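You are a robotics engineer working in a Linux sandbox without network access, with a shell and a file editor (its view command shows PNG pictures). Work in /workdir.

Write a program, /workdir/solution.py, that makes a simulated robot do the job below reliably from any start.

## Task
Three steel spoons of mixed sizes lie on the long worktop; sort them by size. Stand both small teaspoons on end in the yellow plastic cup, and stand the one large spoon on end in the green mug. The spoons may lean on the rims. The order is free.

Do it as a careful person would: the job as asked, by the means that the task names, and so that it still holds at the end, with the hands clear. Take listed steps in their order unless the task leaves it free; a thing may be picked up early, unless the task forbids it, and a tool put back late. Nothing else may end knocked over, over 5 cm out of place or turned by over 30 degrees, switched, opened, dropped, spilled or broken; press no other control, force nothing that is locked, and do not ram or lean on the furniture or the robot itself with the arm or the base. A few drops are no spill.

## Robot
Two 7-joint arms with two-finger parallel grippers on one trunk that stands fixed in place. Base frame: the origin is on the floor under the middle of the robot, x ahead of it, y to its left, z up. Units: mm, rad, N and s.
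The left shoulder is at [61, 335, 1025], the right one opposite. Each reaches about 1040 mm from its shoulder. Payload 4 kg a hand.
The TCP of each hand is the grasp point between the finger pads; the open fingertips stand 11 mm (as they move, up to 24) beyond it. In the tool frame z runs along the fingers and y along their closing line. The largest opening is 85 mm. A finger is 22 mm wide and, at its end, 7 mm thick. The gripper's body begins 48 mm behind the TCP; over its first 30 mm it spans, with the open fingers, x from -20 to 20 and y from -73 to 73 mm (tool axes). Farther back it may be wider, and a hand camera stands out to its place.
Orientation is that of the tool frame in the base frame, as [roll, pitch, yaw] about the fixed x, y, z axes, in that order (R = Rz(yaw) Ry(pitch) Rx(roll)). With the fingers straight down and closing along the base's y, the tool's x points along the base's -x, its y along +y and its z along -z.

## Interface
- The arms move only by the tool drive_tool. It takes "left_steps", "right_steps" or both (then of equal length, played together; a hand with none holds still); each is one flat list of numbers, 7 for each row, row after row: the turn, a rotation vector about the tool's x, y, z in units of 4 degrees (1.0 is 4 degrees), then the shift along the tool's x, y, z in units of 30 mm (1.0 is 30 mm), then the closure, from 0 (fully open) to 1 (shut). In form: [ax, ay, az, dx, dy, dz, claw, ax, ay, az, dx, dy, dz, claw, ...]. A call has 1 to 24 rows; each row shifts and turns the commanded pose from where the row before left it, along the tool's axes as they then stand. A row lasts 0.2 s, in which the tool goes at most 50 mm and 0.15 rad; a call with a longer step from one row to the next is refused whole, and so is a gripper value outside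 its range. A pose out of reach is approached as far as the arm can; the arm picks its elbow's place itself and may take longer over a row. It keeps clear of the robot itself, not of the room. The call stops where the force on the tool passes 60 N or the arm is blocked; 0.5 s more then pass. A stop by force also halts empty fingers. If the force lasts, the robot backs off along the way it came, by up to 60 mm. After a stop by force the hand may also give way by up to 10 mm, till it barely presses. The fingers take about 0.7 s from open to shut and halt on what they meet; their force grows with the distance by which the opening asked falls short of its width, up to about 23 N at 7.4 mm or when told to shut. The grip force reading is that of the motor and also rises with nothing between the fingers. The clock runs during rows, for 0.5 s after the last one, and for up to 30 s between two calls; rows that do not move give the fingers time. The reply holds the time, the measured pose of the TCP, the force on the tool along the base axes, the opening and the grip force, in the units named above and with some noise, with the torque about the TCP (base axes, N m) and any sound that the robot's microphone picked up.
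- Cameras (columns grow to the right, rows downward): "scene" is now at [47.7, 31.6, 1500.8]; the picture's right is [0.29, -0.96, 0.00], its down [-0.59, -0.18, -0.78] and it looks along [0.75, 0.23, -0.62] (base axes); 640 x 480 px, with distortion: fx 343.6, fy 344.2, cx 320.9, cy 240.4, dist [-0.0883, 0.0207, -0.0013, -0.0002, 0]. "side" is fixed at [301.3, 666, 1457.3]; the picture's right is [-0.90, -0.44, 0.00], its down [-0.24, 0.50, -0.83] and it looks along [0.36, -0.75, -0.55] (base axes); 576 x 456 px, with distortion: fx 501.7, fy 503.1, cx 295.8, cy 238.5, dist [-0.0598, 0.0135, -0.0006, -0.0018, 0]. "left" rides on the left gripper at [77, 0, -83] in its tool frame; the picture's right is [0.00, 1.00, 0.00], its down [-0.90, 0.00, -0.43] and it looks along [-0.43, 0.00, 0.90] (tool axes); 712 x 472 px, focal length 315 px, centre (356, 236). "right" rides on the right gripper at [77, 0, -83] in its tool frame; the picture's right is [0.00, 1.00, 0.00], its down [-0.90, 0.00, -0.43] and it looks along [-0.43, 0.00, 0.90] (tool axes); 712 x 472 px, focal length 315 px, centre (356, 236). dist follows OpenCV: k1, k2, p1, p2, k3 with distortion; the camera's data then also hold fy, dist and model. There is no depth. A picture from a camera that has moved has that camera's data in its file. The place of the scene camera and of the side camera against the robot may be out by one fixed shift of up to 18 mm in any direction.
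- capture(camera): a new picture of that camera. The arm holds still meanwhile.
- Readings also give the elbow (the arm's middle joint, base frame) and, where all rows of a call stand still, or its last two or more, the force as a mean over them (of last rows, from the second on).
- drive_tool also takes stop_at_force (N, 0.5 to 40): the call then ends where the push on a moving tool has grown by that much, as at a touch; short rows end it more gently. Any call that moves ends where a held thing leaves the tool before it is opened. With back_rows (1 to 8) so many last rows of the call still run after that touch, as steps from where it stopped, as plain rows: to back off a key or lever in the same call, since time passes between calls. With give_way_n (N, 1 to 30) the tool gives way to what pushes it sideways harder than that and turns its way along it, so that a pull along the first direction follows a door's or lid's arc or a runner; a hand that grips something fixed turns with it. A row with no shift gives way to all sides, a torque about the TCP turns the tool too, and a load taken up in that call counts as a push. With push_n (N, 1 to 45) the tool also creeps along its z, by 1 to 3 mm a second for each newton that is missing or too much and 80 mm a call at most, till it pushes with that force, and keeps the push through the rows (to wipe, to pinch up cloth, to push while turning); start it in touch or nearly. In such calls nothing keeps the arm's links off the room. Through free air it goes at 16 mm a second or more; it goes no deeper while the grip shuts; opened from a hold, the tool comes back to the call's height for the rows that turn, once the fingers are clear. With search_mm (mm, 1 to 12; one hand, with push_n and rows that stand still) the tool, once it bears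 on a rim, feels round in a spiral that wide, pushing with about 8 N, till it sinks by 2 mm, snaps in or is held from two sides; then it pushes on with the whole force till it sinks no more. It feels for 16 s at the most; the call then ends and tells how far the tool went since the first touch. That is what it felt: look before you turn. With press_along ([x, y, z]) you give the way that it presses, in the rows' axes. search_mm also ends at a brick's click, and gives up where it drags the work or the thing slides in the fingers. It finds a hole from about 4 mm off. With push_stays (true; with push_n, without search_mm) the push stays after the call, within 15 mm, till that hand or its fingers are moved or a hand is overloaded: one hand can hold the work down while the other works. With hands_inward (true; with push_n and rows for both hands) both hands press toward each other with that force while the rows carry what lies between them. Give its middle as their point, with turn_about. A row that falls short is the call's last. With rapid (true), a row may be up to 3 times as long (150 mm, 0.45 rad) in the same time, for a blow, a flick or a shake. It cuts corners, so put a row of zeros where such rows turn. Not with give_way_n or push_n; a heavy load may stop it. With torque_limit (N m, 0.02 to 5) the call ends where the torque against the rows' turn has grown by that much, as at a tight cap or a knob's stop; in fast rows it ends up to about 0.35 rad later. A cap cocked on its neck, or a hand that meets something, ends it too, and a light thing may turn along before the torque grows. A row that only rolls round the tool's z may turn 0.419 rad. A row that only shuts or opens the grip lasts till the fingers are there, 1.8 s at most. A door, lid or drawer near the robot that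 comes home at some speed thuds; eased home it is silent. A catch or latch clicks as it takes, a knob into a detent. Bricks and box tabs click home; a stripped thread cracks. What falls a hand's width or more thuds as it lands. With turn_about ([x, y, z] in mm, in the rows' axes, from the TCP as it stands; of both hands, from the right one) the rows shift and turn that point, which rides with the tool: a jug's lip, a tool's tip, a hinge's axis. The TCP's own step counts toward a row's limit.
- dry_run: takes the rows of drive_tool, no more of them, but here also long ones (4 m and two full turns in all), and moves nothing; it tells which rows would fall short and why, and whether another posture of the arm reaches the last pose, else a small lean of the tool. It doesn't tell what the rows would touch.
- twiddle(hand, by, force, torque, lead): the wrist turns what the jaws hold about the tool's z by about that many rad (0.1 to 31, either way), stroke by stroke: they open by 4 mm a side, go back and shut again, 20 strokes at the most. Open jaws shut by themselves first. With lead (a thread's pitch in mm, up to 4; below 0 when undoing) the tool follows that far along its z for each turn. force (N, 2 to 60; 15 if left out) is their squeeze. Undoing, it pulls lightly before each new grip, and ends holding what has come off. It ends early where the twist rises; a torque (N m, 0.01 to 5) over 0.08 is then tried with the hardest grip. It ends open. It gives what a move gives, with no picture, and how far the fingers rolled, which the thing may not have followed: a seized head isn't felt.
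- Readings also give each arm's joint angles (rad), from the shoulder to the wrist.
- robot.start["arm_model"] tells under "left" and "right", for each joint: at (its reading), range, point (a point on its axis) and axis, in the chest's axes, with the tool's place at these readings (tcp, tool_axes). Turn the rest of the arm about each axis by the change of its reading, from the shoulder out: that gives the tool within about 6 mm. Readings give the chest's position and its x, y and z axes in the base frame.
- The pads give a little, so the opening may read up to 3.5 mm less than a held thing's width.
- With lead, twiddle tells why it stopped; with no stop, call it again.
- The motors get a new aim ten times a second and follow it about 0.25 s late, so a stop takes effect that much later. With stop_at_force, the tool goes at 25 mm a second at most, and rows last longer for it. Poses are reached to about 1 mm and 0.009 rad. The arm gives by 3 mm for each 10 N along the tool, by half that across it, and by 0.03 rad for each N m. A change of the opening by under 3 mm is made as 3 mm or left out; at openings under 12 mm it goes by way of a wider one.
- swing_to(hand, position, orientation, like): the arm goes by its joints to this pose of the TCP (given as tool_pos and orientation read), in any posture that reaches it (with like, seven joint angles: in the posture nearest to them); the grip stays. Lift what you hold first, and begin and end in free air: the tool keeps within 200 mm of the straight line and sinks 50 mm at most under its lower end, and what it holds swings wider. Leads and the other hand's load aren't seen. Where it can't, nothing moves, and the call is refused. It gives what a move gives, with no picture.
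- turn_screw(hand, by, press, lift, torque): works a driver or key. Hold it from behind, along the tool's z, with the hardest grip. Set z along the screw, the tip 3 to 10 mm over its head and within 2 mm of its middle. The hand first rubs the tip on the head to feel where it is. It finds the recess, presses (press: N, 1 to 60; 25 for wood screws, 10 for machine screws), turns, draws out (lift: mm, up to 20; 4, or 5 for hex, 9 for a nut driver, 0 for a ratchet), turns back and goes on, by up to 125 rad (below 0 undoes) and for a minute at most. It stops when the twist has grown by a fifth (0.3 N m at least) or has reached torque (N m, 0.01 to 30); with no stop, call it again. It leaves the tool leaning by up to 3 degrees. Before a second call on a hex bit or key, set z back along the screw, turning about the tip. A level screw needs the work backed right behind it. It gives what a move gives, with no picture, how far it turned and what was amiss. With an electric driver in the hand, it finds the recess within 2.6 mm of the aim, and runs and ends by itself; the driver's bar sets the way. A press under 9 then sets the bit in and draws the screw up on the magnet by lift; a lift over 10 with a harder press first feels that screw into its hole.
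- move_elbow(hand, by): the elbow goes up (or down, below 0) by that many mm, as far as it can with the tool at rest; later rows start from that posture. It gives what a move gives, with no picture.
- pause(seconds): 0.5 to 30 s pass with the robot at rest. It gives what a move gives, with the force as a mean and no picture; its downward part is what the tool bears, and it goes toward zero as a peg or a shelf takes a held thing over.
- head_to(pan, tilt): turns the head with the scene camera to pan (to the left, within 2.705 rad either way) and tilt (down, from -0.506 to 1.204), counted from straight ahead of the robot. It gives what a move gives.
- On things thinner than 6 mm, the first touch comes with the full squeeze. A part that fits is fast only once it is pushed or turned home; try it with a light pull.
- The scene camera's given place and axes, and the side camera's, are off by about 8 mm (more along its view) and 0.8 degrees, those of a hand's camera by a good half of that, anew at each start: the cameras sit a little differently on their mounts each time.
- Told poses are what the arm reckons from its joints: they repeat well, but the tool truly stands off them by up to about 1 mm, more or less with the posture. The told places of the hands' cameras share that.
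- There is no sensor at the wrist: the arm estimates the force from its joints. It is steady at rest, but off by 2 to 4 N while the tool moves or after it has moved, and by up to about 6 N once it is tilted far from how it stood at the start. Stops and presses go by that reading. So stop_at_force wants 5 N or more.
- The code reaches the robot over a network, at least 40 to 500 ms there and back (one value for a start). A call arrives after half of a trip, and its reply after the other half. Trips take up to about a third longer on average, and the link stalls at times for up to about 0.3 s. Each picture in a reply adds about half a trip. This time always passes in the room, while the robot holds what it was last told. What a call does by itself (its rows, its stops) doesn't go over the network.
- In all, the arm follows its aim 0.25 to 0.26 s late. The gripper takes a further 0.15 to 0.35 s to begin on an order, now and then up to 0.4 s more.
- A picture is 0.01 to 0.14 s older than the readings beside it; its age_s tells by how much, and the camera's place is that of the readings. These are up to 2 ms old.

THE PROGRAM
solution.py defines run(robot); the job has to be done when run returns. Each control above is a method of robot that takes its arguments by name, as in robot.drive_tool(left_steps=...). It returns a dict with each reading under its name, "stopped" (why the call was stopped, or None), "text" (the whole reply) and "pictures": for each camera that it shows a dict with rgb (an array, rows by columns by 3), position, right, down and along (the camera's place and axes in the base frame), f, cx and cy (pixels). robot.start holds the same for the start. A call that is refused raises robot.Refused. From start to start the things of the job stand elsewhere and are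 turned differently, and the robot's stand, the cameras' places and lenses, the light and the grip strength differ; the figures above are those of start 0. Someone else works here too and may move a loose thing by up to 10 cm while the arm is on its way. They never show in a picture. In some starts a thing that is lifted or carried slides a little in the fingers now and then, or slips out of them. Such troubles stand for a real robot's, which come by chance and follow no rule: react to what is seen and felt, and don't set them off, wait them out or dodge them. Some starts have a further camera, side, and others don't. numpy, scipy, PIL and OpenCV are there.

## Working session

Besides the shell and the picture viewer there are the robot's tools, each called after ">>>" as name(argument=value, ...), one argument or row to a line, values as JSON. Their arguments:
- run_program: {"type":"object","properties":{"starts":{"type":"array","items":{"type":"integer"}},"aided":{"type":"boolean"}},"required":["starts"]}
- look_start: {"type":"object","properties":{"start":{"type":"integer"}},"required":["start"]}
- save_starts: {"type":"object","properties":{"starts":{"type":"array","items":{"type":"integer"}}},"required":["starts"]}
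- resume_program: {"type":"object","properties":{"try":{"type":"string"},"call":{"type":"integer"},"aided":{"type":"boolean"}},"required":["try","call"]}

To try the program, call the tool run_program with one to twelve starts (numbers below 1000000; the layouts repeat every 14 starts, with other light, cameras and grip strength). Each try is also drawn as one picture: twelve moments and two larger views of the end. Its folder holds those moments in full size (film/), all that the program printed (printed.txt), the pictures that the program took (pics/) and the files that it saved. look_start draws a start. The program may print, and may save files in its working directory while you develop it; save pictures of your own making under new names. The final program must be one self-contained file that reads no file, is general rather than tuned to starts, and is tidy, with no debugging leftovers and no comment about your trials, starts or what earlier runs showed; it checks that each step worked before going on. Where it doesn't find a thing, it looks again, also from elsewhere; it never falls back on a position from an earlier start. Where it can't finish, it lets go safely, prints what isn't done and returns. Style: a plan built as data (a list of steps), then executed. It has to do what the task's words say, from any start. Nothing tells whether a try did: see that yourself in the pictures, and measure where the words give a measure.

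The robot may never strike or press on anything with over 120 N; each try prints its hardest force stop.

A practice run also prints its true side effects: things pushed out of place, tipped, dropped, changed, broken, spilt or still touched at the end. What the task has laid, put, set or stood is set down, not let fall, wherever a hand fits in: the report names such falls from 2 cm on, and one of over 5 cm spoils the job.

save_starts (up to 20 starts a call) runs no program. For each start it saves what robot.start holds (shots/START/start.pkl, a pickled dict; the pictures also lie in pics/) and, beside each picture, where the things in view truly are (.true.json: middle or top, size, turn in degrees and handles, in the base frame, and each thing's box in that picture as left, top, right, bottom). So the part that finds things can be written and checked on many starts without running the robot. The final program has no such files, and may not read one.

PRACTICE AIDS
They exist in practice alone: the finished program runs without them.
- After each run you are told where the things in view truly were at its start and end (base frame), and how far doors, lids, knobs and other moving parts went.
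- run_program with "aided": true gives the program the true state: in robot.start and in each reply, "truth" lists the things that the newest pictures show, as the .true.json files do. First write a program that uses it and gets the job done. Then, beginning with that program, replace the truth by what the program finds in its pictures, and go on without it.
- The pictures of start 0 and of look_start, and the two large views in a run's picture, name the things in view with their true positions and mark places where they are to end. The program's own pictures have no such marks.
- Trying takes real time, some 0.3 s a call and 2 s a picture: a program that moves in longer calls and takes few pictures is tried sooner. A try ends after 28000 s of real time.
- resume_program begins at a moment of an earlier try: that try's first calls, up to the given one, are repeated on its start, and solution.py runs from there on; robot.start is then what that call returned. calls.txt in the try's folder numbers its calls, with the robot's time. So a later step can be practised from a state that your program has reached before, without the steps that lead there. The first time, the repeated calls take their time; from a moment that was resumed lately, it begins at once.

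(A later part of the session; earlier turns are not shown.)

```bash
cd /workdir; ls -la runs/016_start4075 runs/016_start4075/pics | head -80; cat runs/016_start4075/printed.txt; tail -30 runs/016_start4075/calls.txt; nproc; free -g
```

```text
runs/016_start4075:
total 1776
drwxr-xr-x  4 agent agent    4096 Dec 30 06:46 .
drwxr-xr-x 89 agent agent    4096 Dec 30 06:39 ..
-rw-r--r--  1 agent agent    1144 Jan  1  1970 calls.txt
drwxr-xr-x  2 agent agent    4096 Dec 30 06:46 film
-rw-r--r--  1 agent agent 1716416 Jan  1  1970 film.png
drwxr-xr-x  2 agent agent    4096 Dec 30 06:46 pics
-rw-r--r--  1 agent agent      53 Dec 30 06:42 printed.txt
-rw-r--r--  1 agent agent   71707 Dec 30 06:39 solution.py

runs/016_start4075/pics:
total 14200
drwxr-xr-x 2 agent agent   4096 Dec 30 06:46 .
drwxr-xr-x 4 agent agent   4096 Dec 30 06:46 ..
-rw-r--r-- 1 agent agent    193 Jan  1  1970 000_left.json
-rw-r--r-- 1 agent agent 489908 Jan  1  1970 000_left.png
-rw-r--r-- 1 agent agent    190 Jan  1  1970 000_right.json
-rw-r--r-- 1 agent agent 488329 Jan  1  1970 000_right.png
-rw-r--r-- 1 agent agent    272 Jan  1  1970 000_scene.json
-rw-r--r-- 1 agent agent 460295 Jan  1  1970 000_scene.png
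-rw-r--r-- 1 agent agent    276 Jan  1  1970 000_side.json
-rw-r--r-- 1 agent agent 414039 Jan  1  1970 000_side.png
-rw-r--r-- 1 agent agent    195 Jan  1  1970 007_left.json
-rw-r--r-- 1 agent agent 546157 Jan  1  1970 007_left.png
-rw-r--r-- 1 agent agent    199 Jan  1  1970 009_left.json
-rw-r--r-- 1 agent agent 517061 Jan  1  1970 009_left.png
-rw-r--r-- 1 agent agent    200 Jan  1  1970 012_left.json
-rw-r--r-- 1 agent agent 522825 Jan  1  1970 012_left.png
-rw-r--r-- 1 agent agent    199 Jan  1  1970 015_left.json
-rw-r--r-- 1 agent agent 535005 Jan  1  1970 015_left.png
-rw-r--r-- 1 agent agent    200 Jan  1  1970 018_left.json
-rw-r--r-- 1 agent agent 525698 Jan  1  1970 018_left.png
-rw-r--r-- 1 agent agent    199 Jan  1  1970 021_right.json
-rw-r--r-- 1 agent agent 500398 Jan  1  1970 021_right.png
-rw-r--r-- 1 agent agent    201 Jan  1  1970 023_right.json
-rw-r--r-- 1 agent agent 508381 Jan  1  1970 023_right.png
-rw-r--r-- 1 agent agent    200 Jan  1  1970 026_right.json
-rw-r--r-- 1 agent agent 525117 Jan  1  1970 026_right.png
-rw-r--r-- 1 agent agent    199 Jan  1  1970 029_right.json
-rw-r--r-- 1 agent agent 537619 Jan  1  1970 029_right.png
-rw-r--r-- 1 agent agent    201 Jan  1  1970 032_right.json
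-rw-r--r-- 1 agent agent 535457 Jan  1  1970 032_right.png
-rw-r--r-- 1 agent agent    198 Jan  1  1970 033_left.json
-rw-r--r-- 1 agent agent 528465 Jan  1  1970 033_left.png
-rw-r--r-- 1 agent agent    200 Jan  1  1970 039_right.json
-rw-r--r-- 1 agent agent 485844 Jan  1  1970 039_right.png
-rw-r--r-- 1 agent agent    201 Jan  1  1970 042_right.json
-rw-r--r-- 1 agent agent 468920 Jan  1  1970 042_right.png
-rw-r--r-- 1 agent agent    196 Jan  1  1970 047_right.json
-rw-r--r-- 1 agent agent 466951 Jan  1  1970 047_right.png
-rw-r--r-- 1 agent agent    193 Jan  1  1970 057_left.json
-rw-r--r-- 1 agent agent 542920 Jan  1  1970 057_left.png
-rw-r--r-- 1 agent agent    199 Jan  1  1970 059_left.json
-rw-r--r-- 1 agent agent 518243 Jan  1  1970 059_left.png
-rw-r--r-- 1 agent agent    200 Jan  1  1970 061_left.json
-rw-r--r-- 1 agent agent 534102 Jan  1  1970 061_left.png
-rw-r--r-- 1 agent agent    196 Jan  1  1970 064_left.json
-rw-r--r-- 1 agent agent 543388 Jan  1  1970 064_left.png
-rw-r--r-- 1 agent agent    198 Jan  1  1970 067_left.json
-rw-r--r-- 1 agent agent 541160 Jan  1  1970 067_left.png
-rw-r--r-- 1 agent agent    195 Jan  1  1970 070_right.json
-rw-r--r-- 1 agent agent 504867 Jan  1  1970 070_right.png
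-rw-r--r-- 1 agent agent    201 Jan  1  1970 072_right.json
-rw-r--r-- 1 agent agent 511304 Jan  1  1970 072_right.png
-rw-r--r-- 1 agent agent    199 Jan  1  1970 074_right.json
-rw-r--r-- 1 agent agent 516727 Jan  1  1970 074_right.png
-rw-r--r-- 1 agent agent    201 Jan  1  1970 077_right.json
-rw-r--r-- 1 agent agent 534765 Jan  1  1970 077_right.png
-rw-r--r-- 1 agent agent    199 Jan  1  1970 080_right.json
-rw-r--r-- 1 agent agent 542293 Jan  1  1970 080_right.png
Trying again with a teaspoon: the spoon slipped out.
30 112.8 s capture
31 114.2 s drive_tool
32 116.4 s drive_tool
33 117.8 s drive_tool
34 118.0 s capture
35 119.4 s drive_tool
36 120.8 s drive_tool
37 122.2 s drive_tool
38 126.0 s drive_tool
39 131.0 s swing_to
40 140.2 s swing_to
41 140.3 s capture
42 142.9 s swing_to
43 143.1 s capture
44 145.9 s swing_to
45 146.2 s capture
46 151.5 s swing_to
47 151.6 s capture
48 161.8 s swing_to
49 161.9 s capture
50 171.2 s swing_to
51 171.3 s capture
52 174.0 s swing_to
53 174.1 s capture
54 176.9 s swing_to
55 177.0 s capture
56 182.3 s swing_to
57 182.4 s capture
58 192.6 s swing_to
59 192.7 s capture
2
               total        used        free      shared  buff/cache   available
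Mem:               3           0           3           0           0           3
Swap:              0           0           0
```

View /workdir/runs/016_start2053/film.png

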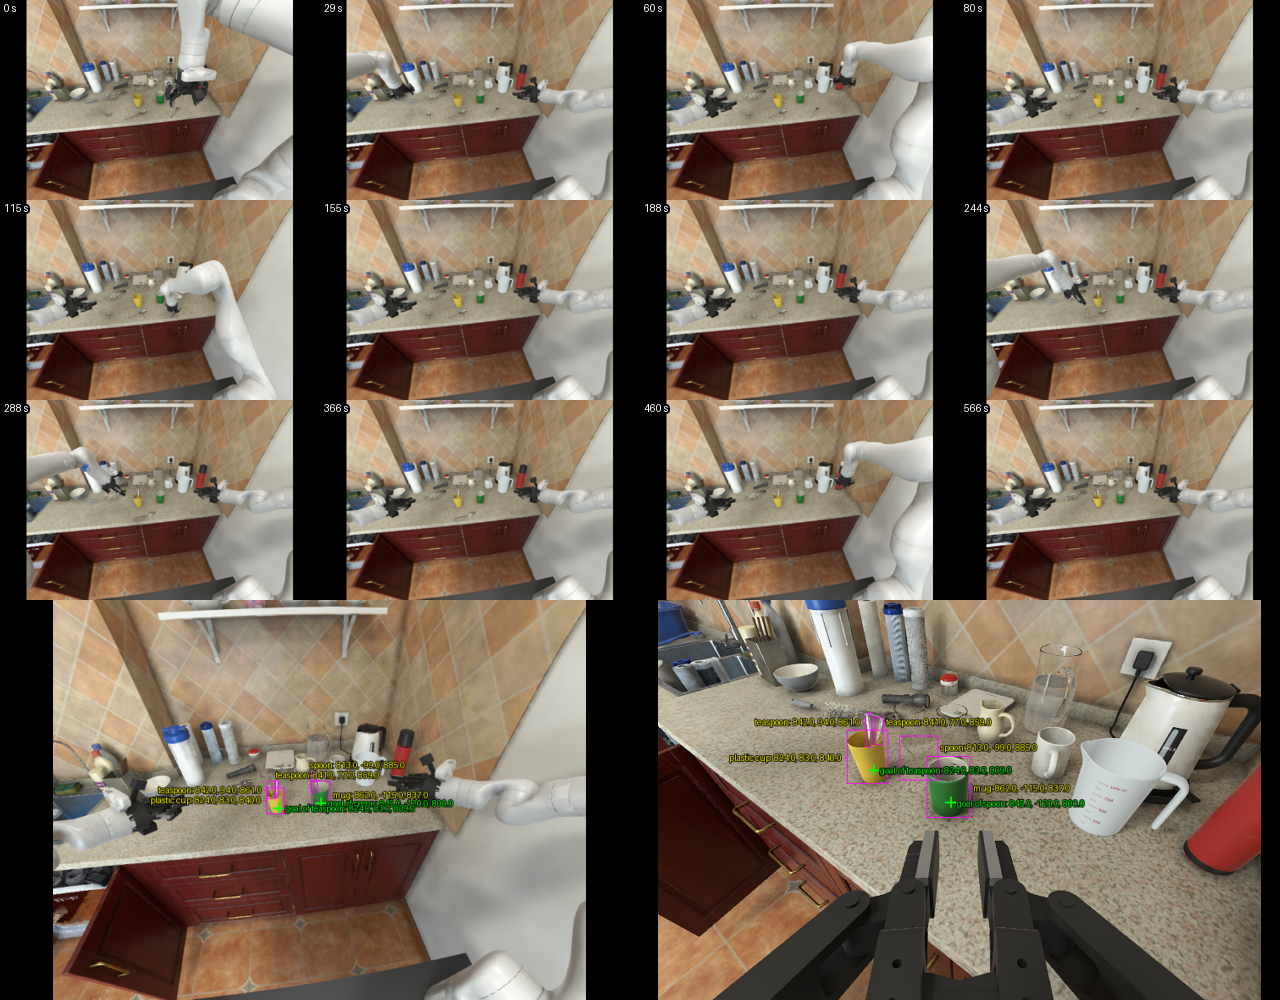

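```bash
cd /workdir && sed -n 420,960p solution.py
```

```text
        total, seen = total + weight * match, seen + weight * visible
    handle, bowl = (total[:, part].sum(axis=1) / np.maximum(seen[:, part].sum(axis=1), 0.6 * part.sum())
                    for part in (~IN_BOWL, IN_BOWL))
    return 0.25 * (handle + bowl) + 0.5 * np.minimum(handle, bowl)


def fit_spoon(views, spoon, freedoms, about=0.5, counts=(5, 5, 5, 3), on_worktop=True):
    """The best pose near a spoon's; freedoms gives how far each of its six axes may go."""
    pivot = rigid(spoon.local(about))
    pose, reach = spoon.pose @ pivot, np.array(freedoms, float)
    for count in counts:
        steps = np.array(list(itertools.product(
            *(np.linspace(-r, r, count) if r else [0] for r in reach))))
        moves = np.tile(np.eye(4), (len(steps), 1, 1))
        moves[:, :3, :3] = Rotation.from_rotvec(steps[:, 3:]).as_matrix()
        moves[:, :3, 3] = steps[:, :3]
        scores = spoon_scores(views, spoon, pose @ moves @ np.linalg.inv(pivot), on_worktop)
        pose, reach = pose @ moves[np.argmax(scores)], reach * 1.6 / (count - 1)
    return replace(spoon, pose=pose @ np.linalg.inv(pivot), score=scores.max())


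def spoon_guesses(views, worktop, low, high, step=2.0):
    """Rough poses of whatever has the shape of a lying spoon within a box on the worktop."""
    grid = plane_grid(low, high, step, worktop.height + 9)
    cues = sum(view.sample(cv2.GaussianBlur(view.cues, (0, 0), 0.8), grid) * view.weight(grid)[..., None]
               for view in views)
    odd = np.float32((cues[..., 3] - 0.25 * cues[..., 4]) / (cues[..., 4] + 1e-3))
    allowed = worktop.margin(grid) > 0
    yaws = rad(np.arange(0, 360, 6))
    for kind, length in LENGTH.items():
        size, maps = int(0.64 * length / step), []
        for yaw in yaws:
            kernel = np.zeros((2 * size + 1, 2 * size + 1), np.float32)
            for points, sign in ((INSIDE, 1), (OUTSIDE, -1)):
                cells = apply(rigid(turn=UP * yaw), points - [0.5, 0, 0])[:, :2] * length / step
                np.add.at(kernel, tuple(np.rint(cells + size).astype(int).T), sign / len(cells))
            maps.append(cv2.filter2D(odd, -1, kernel, borderType=cv2.BORDER_CONSTANT) * allowed)
        maps = np.array(maps)
        peaks = maps == ndimage.maximum_filter(maps, (7, 13, 13), mode=("wrap", "constant", "constant"))
        for k, i, j in sorted(np.argwhere(peaks & (maps > 0.08)), key=lambda at: -maps[tuple(at)])[:25]:
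            middle = [*grid[i, j, :2], worktop.height]
            yield Spoon(kind, rigid(middle, UP * yaws[k]) @ rigid((-length / 2, 0, 0)))


def find_spoons(views, worktop, low, high):
    """Whatever looks like a spoon that lies within a box on the worktop."""
    rough = [fit_spoon(views, replace(guess, face_down=face_down), (6, 4, 0, 0, 0, 0.07), counts=(5, 3))
             for guess in spoon_guesses(views, worktop, low, high) for face_down in (False, True)]
    return [fit_spoon(views, spoon, (4, 2, 0, 0, 0, 0.03)) for spoon in rough if spoon.score > ROUGH_SPOON]


def propped_poses(spoon, vessel):
    """Poses of a spoon with its bowl on the worktop and its handle against a vessel's wall or rim."""
    heel, length, radius = rigid(-spoon.shape(HEEL)), HEEL[0] * spoon.length, vessel.top_radius
    reach = radius + length
    for offset in plane_grid((-reach, -reach), (reach, reach), 7, 0.0).reshape(-1, 3):
        away = np.linalg.norm(offset)
        if not radius + 10 < away < reach:
            continue
        for aside in radius * np.linspace(-0.9, 0.9, 7):
            span = np.sqrt(away ** 2 - aside ** 2) - np.sqrt(radius ** 2 - aside ** 2)
            pitch = min(np.arctan2(vessel.height + 4, span), np.arccos(min(span / length, 1)))
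            yaw = np.arctan2(offset[1], offset[0]) + np.arcsin(aside / away)
            yield rigid(vessel.foot + offset, UP * yaw) @ rigid(turn=(0, pitch, 0)) @ heel


def find_propped(views, kind, vessel):
    """Whatever looks like a spoon of this kind that has toppled against a vessel."""
    for face_down in (False, True):
        model = Spoon(kind, np.eye(4), face_down)
        poses = np.array(list(propped_poses(model, vessel)))
        inside, outside = (apply_all(poses, model.shape(points[::4])) for points in (INSIDE, OUTSIDE))
        scores = sum((view.sample(view.cues[..., 3], inside) - view.sample(view.cues[..., 3], outside))
                     * view.weight(vessel.foot) for view in views).mean(axis=1)
        rough = max((fit_spoon(views, model.placed(pose), (4, 4, 4, 0, 0.06, 0.06), counts=(3, 3))
                     for pose in poses[np.argsort(-scores)[:4]]), key=lambda spoon: spoon.score)
        if rough.score < ROUGH_SPOON:
            continue
        spoon = fit_spoon(views, rough, (3, 2, 3, 0.15, 0.04, 0.03), counts=[3] * 8)
        if (spoon.pitch > rad(12) and vessel.gap(spoon.hull, bare=True).min() < 12
                and abs(spoon.hull[:, 2].min() - vessel.foot[2]) < 8):
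            yield spoon


def distinct(spoons):
    """The best of each set of spoons that share a bowl or a handle, the plainest first."""
    kept, line, bowl = [], np.linspace(0, 1, 20), BOWL_BOTTOM[0]
    for spoon in sorted(spoons, key=lambda spoon: 0.03 * spoon.face_down - spoon.score):
        if not any(np.mean(cdist(spoon.at(line)[:, :2], other.at(line)[:, :2]).min(axis=1) < 10) > 0.3
                   or np.linalg.norm(spoon.at(bowl) - other.at(bowl)) < 24 for other in kept):
            kept.append(spoon)
    return kept


def rolled_on_edge(view, spoon, fraction):
    """A spoon pinched at that fraction, after a quarter roll to the side that the view shows."""
    shaft = unit(spoon.local(fraction + 0.05) - spoon.local(fraction - 0.05))
    return max((spoon.turned(fraction, shaft * roll) for roll in rad([90, -90])),
               key=lambda rolled: fit_spoon([view], rolled, (6, 0, 0, 0, 0.06, 0.15), fraction,
                                            on_worktop=False).score)


def hanging_spoon(view, change, spoon, fraction, pinch_axis):
    """A held spoon as it may have slid and swung in the fingers, by what is new in a side view."""
    line = np.r_[np.linspace(0.5, 0.98, 20), np.linspace(1.04, 1.12, 4)]
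    sag = np.interp(line, (BOWL_START, BOWL_BOTTOM[0], 1), (0, 0.03, 0))
    points = spoon.shape(np.c_[line, 0 * line, np.interp(line, *PROFILE) - sag])
    moves = np.array(list(itertools.product(range(-12, 25, 3), rad(range(-30, 31, 2)))))
    options = [spoon.turned(fraction, pinch_axis @ spoon.pose[:3, :3] * swing, (slide, 0, 0))
               for slide, swing in moves]
    lines = apply_all([option.pose for option in options], points)
    flank = 0.14 * spoon.length * unit(np.cross(UP, spoon.at(1.0) - view.pose[:3, 3]))
    seen, left, right = (view.sample(cv2.GaussianBlur(change, (0, 0), 1.5), lines + side * flank)
                         for side in (0, 1, -1))
    scores = ((seen - np.minimum(left, right))[:, :20].mean(axis=1) - 0.2 * seen[:, 20:].mean(axis=1)
              - np.abs(moves) @ [0.002, 0.2])
    unmoved = scores[np.all(np.abs(moves) < [4, 0.04], axis=1)].max()
    return options[np.argmax(scores)] if scores.max() > max(0.35, unmoved + 0.12) else spoon


# ---------------------------------------------------------------- cup and mug

NEW_HANDLE = 0.28


@dataclass
class Vessel:
    """An upright cup; foot is the point under its middle, stick_out a spoon's height over its rim."""
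    name: str
    top_radius: float
    foot_radius: float
    height: float
    floor: float
    handle_reach: float
    stick_out: float
    foot: np.ndarray = None
    handle: float = 0.0
    holds: list = field(default_factory=list)

    def coloured(self, view):
        colour = np.log(cv2.GaussianBlur(view.rgb, (0, 0), 0.8) + 12.0)
        red, green, blue = np.moveaxis(colour - np.median(colour[::8, ::8], axis=(0, 1)), -1, 0)
        if self.name == "green mug":
            return (green - red > 0.3) & (green - blue > 0.1)
        return (green - blue > 0.4) & (np.abs(red - green) < 0.5 * (green - blue))

    def silhouette(self, view, foot, spare=0, mouth=True):
        """Where it would show in a view, with or without its mouth."""
        circle = np.array([heading(angle) for angle in rad(np.arange(0, 360, 12))])
        rim = view.project(foot + UP * (self.height + spare) + circle * (self.top_radius + spare))
        base = view.project(foot + UP * 2 + circle * (self.foot_radius + spare))
        mask = np.zeros(view.grey.shape, np.uint8)
        if np.abs(np.r_[rim, base]).max() < 5000:
            cv2.fillConvexPoly(mask, cv2.convexHull(np.int32(16 * np.r_[rim, base])), 1, shift=4)
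            if not mouth:
                cv2.fillConvexPoly(mask, np.int32(16 * rim), 0, shift=4)
        return (mask > 0) & view.open_sight

    def locate(self, views, height, least_share=0.7):
        """Find its foot; False if the views show less than that share of it, standing."""
        masks = [self.coloured(view) for view in views]

        def counts(foot):
            walls = [self.silhouette(view, foot, mouth=self.name == "yellow cup") for view in views]
            return np.sum([(np.count_nonzero(wall & mask), np.count_nonzero(wall))
                           for wall, mask in zip(walls, masks)], axis=0)

        def score(foot):
            return counts(foot) @ [2, -1]

        guesses = [] if self.foot is None else [self.foot]
        for view, mask in zip(views, masks):
            _, _, stats, centres = cv2.connectedComponentsWithStats(np.uint8(mask))
            for blob in 1 + np.argsort(-stats[1:, cv2.CC_STAT_AREA])[:2]:
                middle = view.on_plane(centres[[blob]], height + self.height / 2)[0]
                guesses.append(middle - UP * self.height / 2)
        guesses = [guess for guess in guesses if counts(guess)[0] > 200]
        if not guesses:
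            return False
        foot = max(guesses, key=score)
        for step in (16, 8, 8, 4, 4, 2, 2, 1, 1):
            foot = max([foot] + [foot + step * heading(angle) for angle in rad(np.arange(0, 360, 45))],
                       key=score)
        matched, expected = counts(foot)
        if matched < least_share * expected:
            return False
        if self.foot is None or counts(self.foot)[0] < (0.88 if len(views) < 3 else 1.0) * matched:
            self.foot = foot
        return True

    def find_handle(self, views):
        angles = rad(np.arange(0, 360, 10))
        spots = self.foot + np.array([[heading(angle) * (self.handle_reach - inset) + UP * z
                                       for inset, z in ((5, 55), (7, 45), (8, 68), (16, 76), (18, 30))]
                                      for angle in angles])
        votes = sum(view.sample(self.coloured(view) & ~self.silhouette(view, self.foot), spots)
                    for view in views)
        self.handle = angles[np.argmax(votes.sum(axis=1))]

    def new_handle(self, view, earlier):
        """How plainly a handle that was not in the earlier view leans on its rim, and which way."""
        azimuths, along = rad(np.arange(0, 360, 4)), np.linspace(-0.3, 0.8, 16)[:, None] * self.stick_out
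        fans = [[self.foot + heading(azimuth) * (self.top_radius - 3 + along * slope)
                 + UP * (self.height + along) for azimuth in azimuths]
                for slope in np.linspace(0.2, 0.8, 5)]
        change = cv2.GaussianBlur(np.sqrt(view.change(earlier)), (0, 0), 0.8)
        scores = np.array([view.sample(change, np.array(fan)).mean(axis=1) for fan in fans])
        return scores.max() - np.median(scores), azimuths[scores.max(axis=0).argmax()]

    def handle_in_the_way(self, azimuth):
        """Whether a spoon in it leans toward a hand that comes at this azimuth."""
        return any(abs(wrap(azimuth - leaning)) > rad(110) for leaning in self.holds)

    def entry(self, held, azimuth, lean):
        """The tool's poses with a held spoon over the rim, and standing; both lean to the azimuth."""
        along, crowded = held.pose[:3, 0], len(self.holds)
        across = unit(np.cross(along, UP))
        tip = rigid(held.at(1.0))
        tip[:3, :3] = np.c_[along, across, np.cross(along, across)]
        spot = self.foot + UP * (self.floor + 4 + 6 * crowded) - heading(azimuth) * (9 + 3 * crowded)
        upright = rigid(spot, UP * (azimuth + np.pi)) @ rigid(turn=(0, np.pi / 2 - lean, 0))
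        standing = upright @ np.linalg.inv(tip)
        return shifted(standing, UP * (self.height + 10 + 20 * crowded) + heading(azimuth) * 4), standing

    def gap(self, points, bare=False):
        """Each point's distance from it, its handle and, unless bare, the spoons in it."""
        offset = points - self.foot
        radial, over = np.hypot(offset[..., 0], offset[..., 1]), offset[..., 2] - self.height
        wall = np.interp(over, (-self.height, 0), (self.foot_radius, self.top_radius))
        gaps = [np.hypot(np.maximum(radial - wall, 0), np.maximum(over, 0))]
        if self.handle_reach:
            ear = heading(self.handle) * (self.handle_reach - 18) + UP * np.clip(offset[..., 2:], 35, 65)
            gaps.append(np.linalg.norm(offset - ear, axis=-1) - 20)
        if self.holds and not bare:
            gaps.append(np.hypot(np.maximum(radial - self.top_radius - 0.55 * self.stick_out, 0),
                                 over - np.clip(over, 0, self.stick_out)))
        return np.min(gaps, axis=0)


def vessels():
    return {"teaspoon": Vessel("yellow cup", 35.8, 26.7, 100, floor=5, handle_reach=0, stick_out=40),
            "large spoon": Vessel("green mug", 38.2, 35.2, 95, floor=8, handle_reach=77, stick_out=85)}


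# ---------------------------------------------------------------- arms

MOST_ROWS = 24
FULL_OPENING, PICK_OPENING = 85.0, 24.0
FINGER_CORNERS = np.array(list(itertools.product((-11, 11), (-12, 12), [24])))
REAR_CORNER, PINCH_POINT = (-11, 0, 24), (-4, 0, 20)
WRIST = np.array([0.0, 0.0, -310.0])
# Balls that cover a hand at the pick opening: x, y, z in the tool frame, and the radius. Fingers first.
HAND_BALLS = np.array([
    (5, 15, 17, 7), (5, -15, 17, 7), (-5, 15, 17, 7), (-5, -15, 17, 7),
    (0, 15, 0, 12), (0, -15, 0, 12), (0, 20, -26, 20), (0, -20, -26, 20),
    (0, 40, -62, 25), (0, -40, -62, 25), (0, 0, -100, 45), (77, 0, -83, 26), (50, 0, -112, 25),
    (55, 25, -158, 35), (55, -25, -158, 35), (-45, 0, -125, 28),
    (0, 0, -170, 48), (0, 0, -235, 48), (0, 0, -310, 55)], float)
FINGER_BALLS = 8
SHUT_HAND = HAND_BALLS[:, :3] * np.where(np.arange(len(HAND_BALLS))[:, None] < 6, (1, 0.2, 1), 1)
# Stations of the left hand (x, y, z, azimuth, tilt); the right hand's are their mirror images.
PARKING = (580, 330, 1080, -35, 72)
SURVEY = [(660, 400, 1060, 25, 26), (690, 290, 1050, -10, 20), (660, 160, 1060, -50, 28),
          (740, 50, 1060, 5, 38)]
SECOND_SURVEY = [(680, 520, 1040, 10, 20), (860, 400, 1060, 0, 45), (900, 200, 1060, -25, 50),
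                 (900, 0, 1060, -15, 55), (700, 100, 1020, -30, 15), (700, 330, 1020, -60, 15)]


def station(hand, x, y, z, azimuth, tilt):
    return tool_pose((x, y * SIDE[hand], z), rad(azimuth) * SIDE[hand], rad(tilt))


def batches(poses):
    return [poses[first:first + MOST_ROWS] for first in range(0, len(poses), MOST_ROWS)]


class Arm:
    """One arm: its kinematics, its moves and its camera."""

    def __init__(self, robot, hand, readings, mounts):
        self.robot, self.hand, self.readings, self.mounts = robot, hand, readings, mounts
        model = robot.start["arm_model"][hand]
        chest = rigid(robot.start["chest position"])
        chest[:3, :3] = np.transpose(robot.start["chest axes"])
        self.rest = np.array(model["at"])
        self.limits = np.transpose(model["range"]) + [[0.05], [-0.05]]
        self.points = apply(chest, model["point"])
        self.axes = np.array([unit(chest[:3, :3] @ axis) for axis in model["axis"]])
        self.tool = chest @ rigid(model["tcp"])
        self.tool[:3, :3] = chest[:3, :3] @ np.transpose(model["tool_axes"])
        self.shoulder = self.points[1]
        self.opening = FULL_OPENING

    @property
    def pose(self):
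        turn = Rotation.from_euler("xyz", self.readings[self.hand + "_orientation"])
        return rigid(self.readings[self.hand + "_tool_pos"], turn.as_rotvec())

    @property
    def joints(self):
        return np.array(self.readings[self.hand + "_joint angles"])

    @property
    def width(self):
        return self.readings[self.hand + "_gripper_width"]

    @property
    def squeeze(self):
        return self.readings[self.hand + "_gripper_force"]

    @property
    def holding(self):
        return self.opening == 0 and self.width > 1 and self.squeeze > 2

    def chain(self, joints):
        """The tool's pose at these joint angles, with each joint's place and axis."""
        moved, points, axes = np.eye(4), [], []
        for point, axis, angle in zip(self.points, self.axes, joints - self.rest):
            points.append(apply(moved, point))
            axes.append(moved[:3, :3] @ axis)
            link = rigid(point, axis * angle)
            link[:3, 3] -= link[:3, :3] @ point
            moved = moved @ link
        return moved @ self.tool, np.array(points), np.array(axes)

    def stretch(self, poses):
        """How far the wrist is from the shoulder at a pose, or at each of an array of poses."""
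        return np.linalg.norm(apply_all(poses, WRIST[None])[..., 0, :] - self.shoulder, axis=-1)

    def reaches(self, poses, spare=0.0):
        stretch = self.stretch(poses)
        return (330 < stretch) & (stretch < 725 - spare)

    def posture(self, pose):
        """Joint angles with the elbow up that reach a pose, or None."""
        x, y, _ = apply(pose, WRIST) - self.shoulder
        bearing = np.arctan2(y, x)
        roll = wrap(np.arctan2(pose[1, 0], pose[0, 0]) - bearing)
        side = SIDE[self.hand]
        joints = np.array([-side * bearing, 0.7, 0, 1.1, 0, 1.0, -side * roll])
        for _ in range(60):
            now, points, axes = self.chain(joints)
            error = np.r_[(pose[:3, 3] - now[:3, 3]) / 300, now[:3, :3] @ turn_between(now, pose)]
            if np.linalg.norm(error) < 1e-3:
                return joints
            jacobian = np.c_[np.cross(axes, now[:3, 3] - points) / 300, axes].T
            change = jacobian.T @ np.linalg.solve(jacobian @ jacobian.T + 1e-3 * np.eye(6), error)
            joints = np.clip(joints + change * min(1, 0.3 / np.abs(change).max()), *self.limits)
        return None

    def command(self, control, **arguments):
        """Run a control and keep its readings; returns why it stopped, or None."""
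        try:
            reply = control(**arguments)
        except self.robot.Refused as refusal:
            raise Refusal(f"a move of the {self.hand} arm was refused: {refusal}") from None
        self.readings.update(reply)
        return reply["stopped"]

    def travel(self, pose):
        """Go through free air to a pose, with the elbow up."""
        joints = self.posture(pose)
        if joints is None:
            raise Trouble(f"a pose is out of the {self.hand} arm's reach")
        angles = Rotation.from_matrix(pose[:3, :3]).as_euler("xyz")
        for _ in range(4):
            with contextlib.suppress(Refusal):
                stopped = self.command(self.robot.swing_to, hand=self.hand, position=pose[:3, 3].tolist(),
                                       orientation=angles.tolist(), like=joints.tolist())
                return self.check_arrival(pose, stopped)
        self.move(pose)

    @property
    def parked(self):
        return distance(self.pose, station(self.hand, *PARKING)) < 8

    def park(self):
        if not self.parked:
            self.travel(station(self.hand, *PARKING))

    def rows(self, poses):
        closure = 1 - self.opening / FULL_OPENING
        rows = [[*turn_between(start, end) / rad(4), *(np.linalg.inv(start) @ end)[:3, 3] / 30, closure]
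                for start, end in zip([self.pose, *poses], poses)]
        return {self.hand + "_steps": np.ravel(rows).tolist()}

    def can_follow(self, poses):
        """Whether the robot's own trial finds each of these poses in reach from where it is."""
        some = poses[::-(len(poses) // MOST_ROWS + 1)][::-1]
        try:
            return "fall short" not in self.robot.dry_run(**self.rows(some))["text"]
        except self.robot.Refused:
            return False

    def follow(self, poses):
        for part in batches(poses):
            self.check_arrival(part[-1], self.command(self.robot.drive_tool, **self.rows(part)))

    def move(self, *poses, step=20.0):
        self.follow(through([self.pose, *poses], step))

    def feel(self, pose, step, force):
        """Move slowly toward a pose, at most till something is touched; returns the way left."""
        way = glide(self.pose, pose, max(step, distance(self.pose, pose) / (MOST_ROWS - 1)))
        self.command(self.robot.drive_tool, stop_at_force=force, **self.rows(way))
        return distance(self.pose, pose)

    def press_down(self, poses, force):
        """Go along some poses, creeping down as far as it takes to press with that force."""
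        for part in batches(poses):
            stopped = self.command(self.robot.drive_tool, push_n=force,
                                   press_along=(-UP @ self.pose[:3, :3]).tolist(), **self.rows(part))
            self.check_arrival(self.pose, stopped)

    def check_arrival(self, pose, stopped):
        if stopped and "left the tool" in stopped:
            raise Mishap("the spoon slipped out")
        if stopped:
            raise Trouble(f"the {self.hand} arm was stopped: {stopped}")
        if distance(pose, self.pose) > 8 or np.linalg.norm(turn_between(pose, self.pose)) > 0.06:
            raise Trouble(f"the {self.hand} arm fell short")

    def grip(self, opening):
        self.opening = opening
        self.command(self.robot.drive_tool, **self.rows([self.pose] * 2))

    def look(self):
        picture = self.robot.capture(camera=self.hand)["pictures"][self.hand]
        return View(self.hand, picture, self.mounts)


# ---------------------------------------------------------------- planning

# Where the fingers' rear corner meets the handle, as a fraction of the spoon's length.
STAND_GRIP = {"teaspoon": 0.25, "large spoon": 0.38}
SHIFT_GRIP = 0.5
LEAST_GAP = 6.0
CARRY_STEP = 30.0


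def ramp(value):
    return np.clip(value, 0, 1)


def hold_on(spoon, fraction, tilt, roll=0.0):
    """The tool over a spoon's handle, its lowest finger corner on the worktop.

    A tilt above 0 points the fingers toward the bowl; the camera is always on top.
    """
    hold = rigid(turn=(roll, 0, 0)) @ tool_pose((0, 0, 0), 0 if tilt >= 0 else np.pi, abs(tilt))
    lift = abs(np.sin(roll)) * (PICK_OPENING / 2 + 7)
    return shifted(hold, [fraction * spoon.length, 0, lift] - apply(hold, REAR_CORNER))


def touch_on(spoon, fraction, azimuth, tilt):
    """The tool with its lowest finger corner just over a point of a spoon."""
    hold = tool_pose((0, 0, 0), azimuth, tilt)
    return shifted(hold, spoon.length * np.array([fraction, 0, 0.11]) - apply(hold, REAR_CORNER))


@dataclass
class Grip:
    """A way to take a spoon, or to touch it with shut fingers; hold is the tool's pose in its frame."""
    arm: Arm
    spoon: Spoon
    hold: np.ndarray
    shut: bool = False

    @property
    def pose(self):
        return self.spoon.pose @ self.hold

    @property
    def held(self):
        """The spoon in the tool's frame."""
        return self.spoon.placed(np.linalg.inv(self.hold))

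    def raised(self, height):
        """The pose over the grip, drawn toward the shoulder for reach; shut fingers come in aslant."""
        inward = unit((self.arm.shoulder - self.pose[:3, 3]) * [1, 1, 0])
        back = self.pose[:3, 2] * [-1, -1, 0] * min(height, 90) * self.shut
        return shifted(self.pose, UP * height + back + inward * 0.42 * max(0, height - 30))

    def approach(self):
        return [self.raised(height) for height in (210, 120, 70, 30, 0)]


@dataclass
class Way:
    """The tool's poses for a move: to a vessel that it enters at an azimuth, or to a new place."""
    low: list
    high: list = field(default_factory=list)
    azimuth: float = 0.0
    laid: Spoon = None


class Routes:
    """The least risky ways from the first of some turns, over a lattice of turns, places and heights."""
    STEP = 20.0

    def __init__(self, planner, grip, turns, goal, first=0, levels=(0, 24)):
        shift = goal - grip.spoon.at(0.5)
        low = np.floor((np.minimum(shift, 0)[:2] - (160, 240)) / self.STEP)
        high = np.ceil((np.maximum(shift, 0)[:2] + (140, 240)) / self.STEP)
        spans = [self.STEP * np.arange(a, b + 1) for a, b in zip(low, high)]
        shifts = np.stack(np.meshgrid(*spans, levels, indexing="ij"), axis=-1)
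        self.poses = np.array([np.tile(turn, (*shifts.shape[:3], 1, 1)) for turn in turns])
        self.poses[..., :3, 3] += shifts
        self.risk = np.full(self.poses.shape[:4], np.inf)
        reached = grip.arm.reaches(self.poses, spare=2)
        self.risk[reached] = planner.risk(grip, self.poses[reached])
        self.total = np.full(self.risk.shape, np.inf)
        self.total[(first, *(-low).astype(int), 0)] = 0
        while True:
            better = np.minimum(self.total, ndimage.minimum_filter(self.total, 3) + self.risk)
            if np.array_equal(better, self.total):
                break
            self.total = better

    def best(self, extra, count):
        """The ways to the few nodes where the risk so far and this further risk are least."""
        totals = (self.total + extra).ravel()
        for node in np.argsort(totals)[:count]:
            if np.isfinite(totals[node]):
                yield self.way_to(np.unravel_index(node, self.total.shape))

    def way_to(self, node):
        way = [self.poses[node]]
        while self.total[node] > 0:
            near = np.array(list(itertools.product(
                *(range(max(i - 1, 0), min(i + 2, n)) for i, n in zip(node, self.total.shape)))))
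            node = tuple(near[np.argmin(self.total[tuple(near.T)] + 0.1 * np.abs(near - node).sum(axis=1))])
            way.append(self.poses[node])
        return way[::-1]


class Planner:
    """Chooses grips and ways that are in reach and keep clear of everything known."""

    def __init__(self, arms, worktop, vessels, lying):
        self.arms, self.worktop, self.vessels, self.lying = arms, worktop, vessels, lying
```

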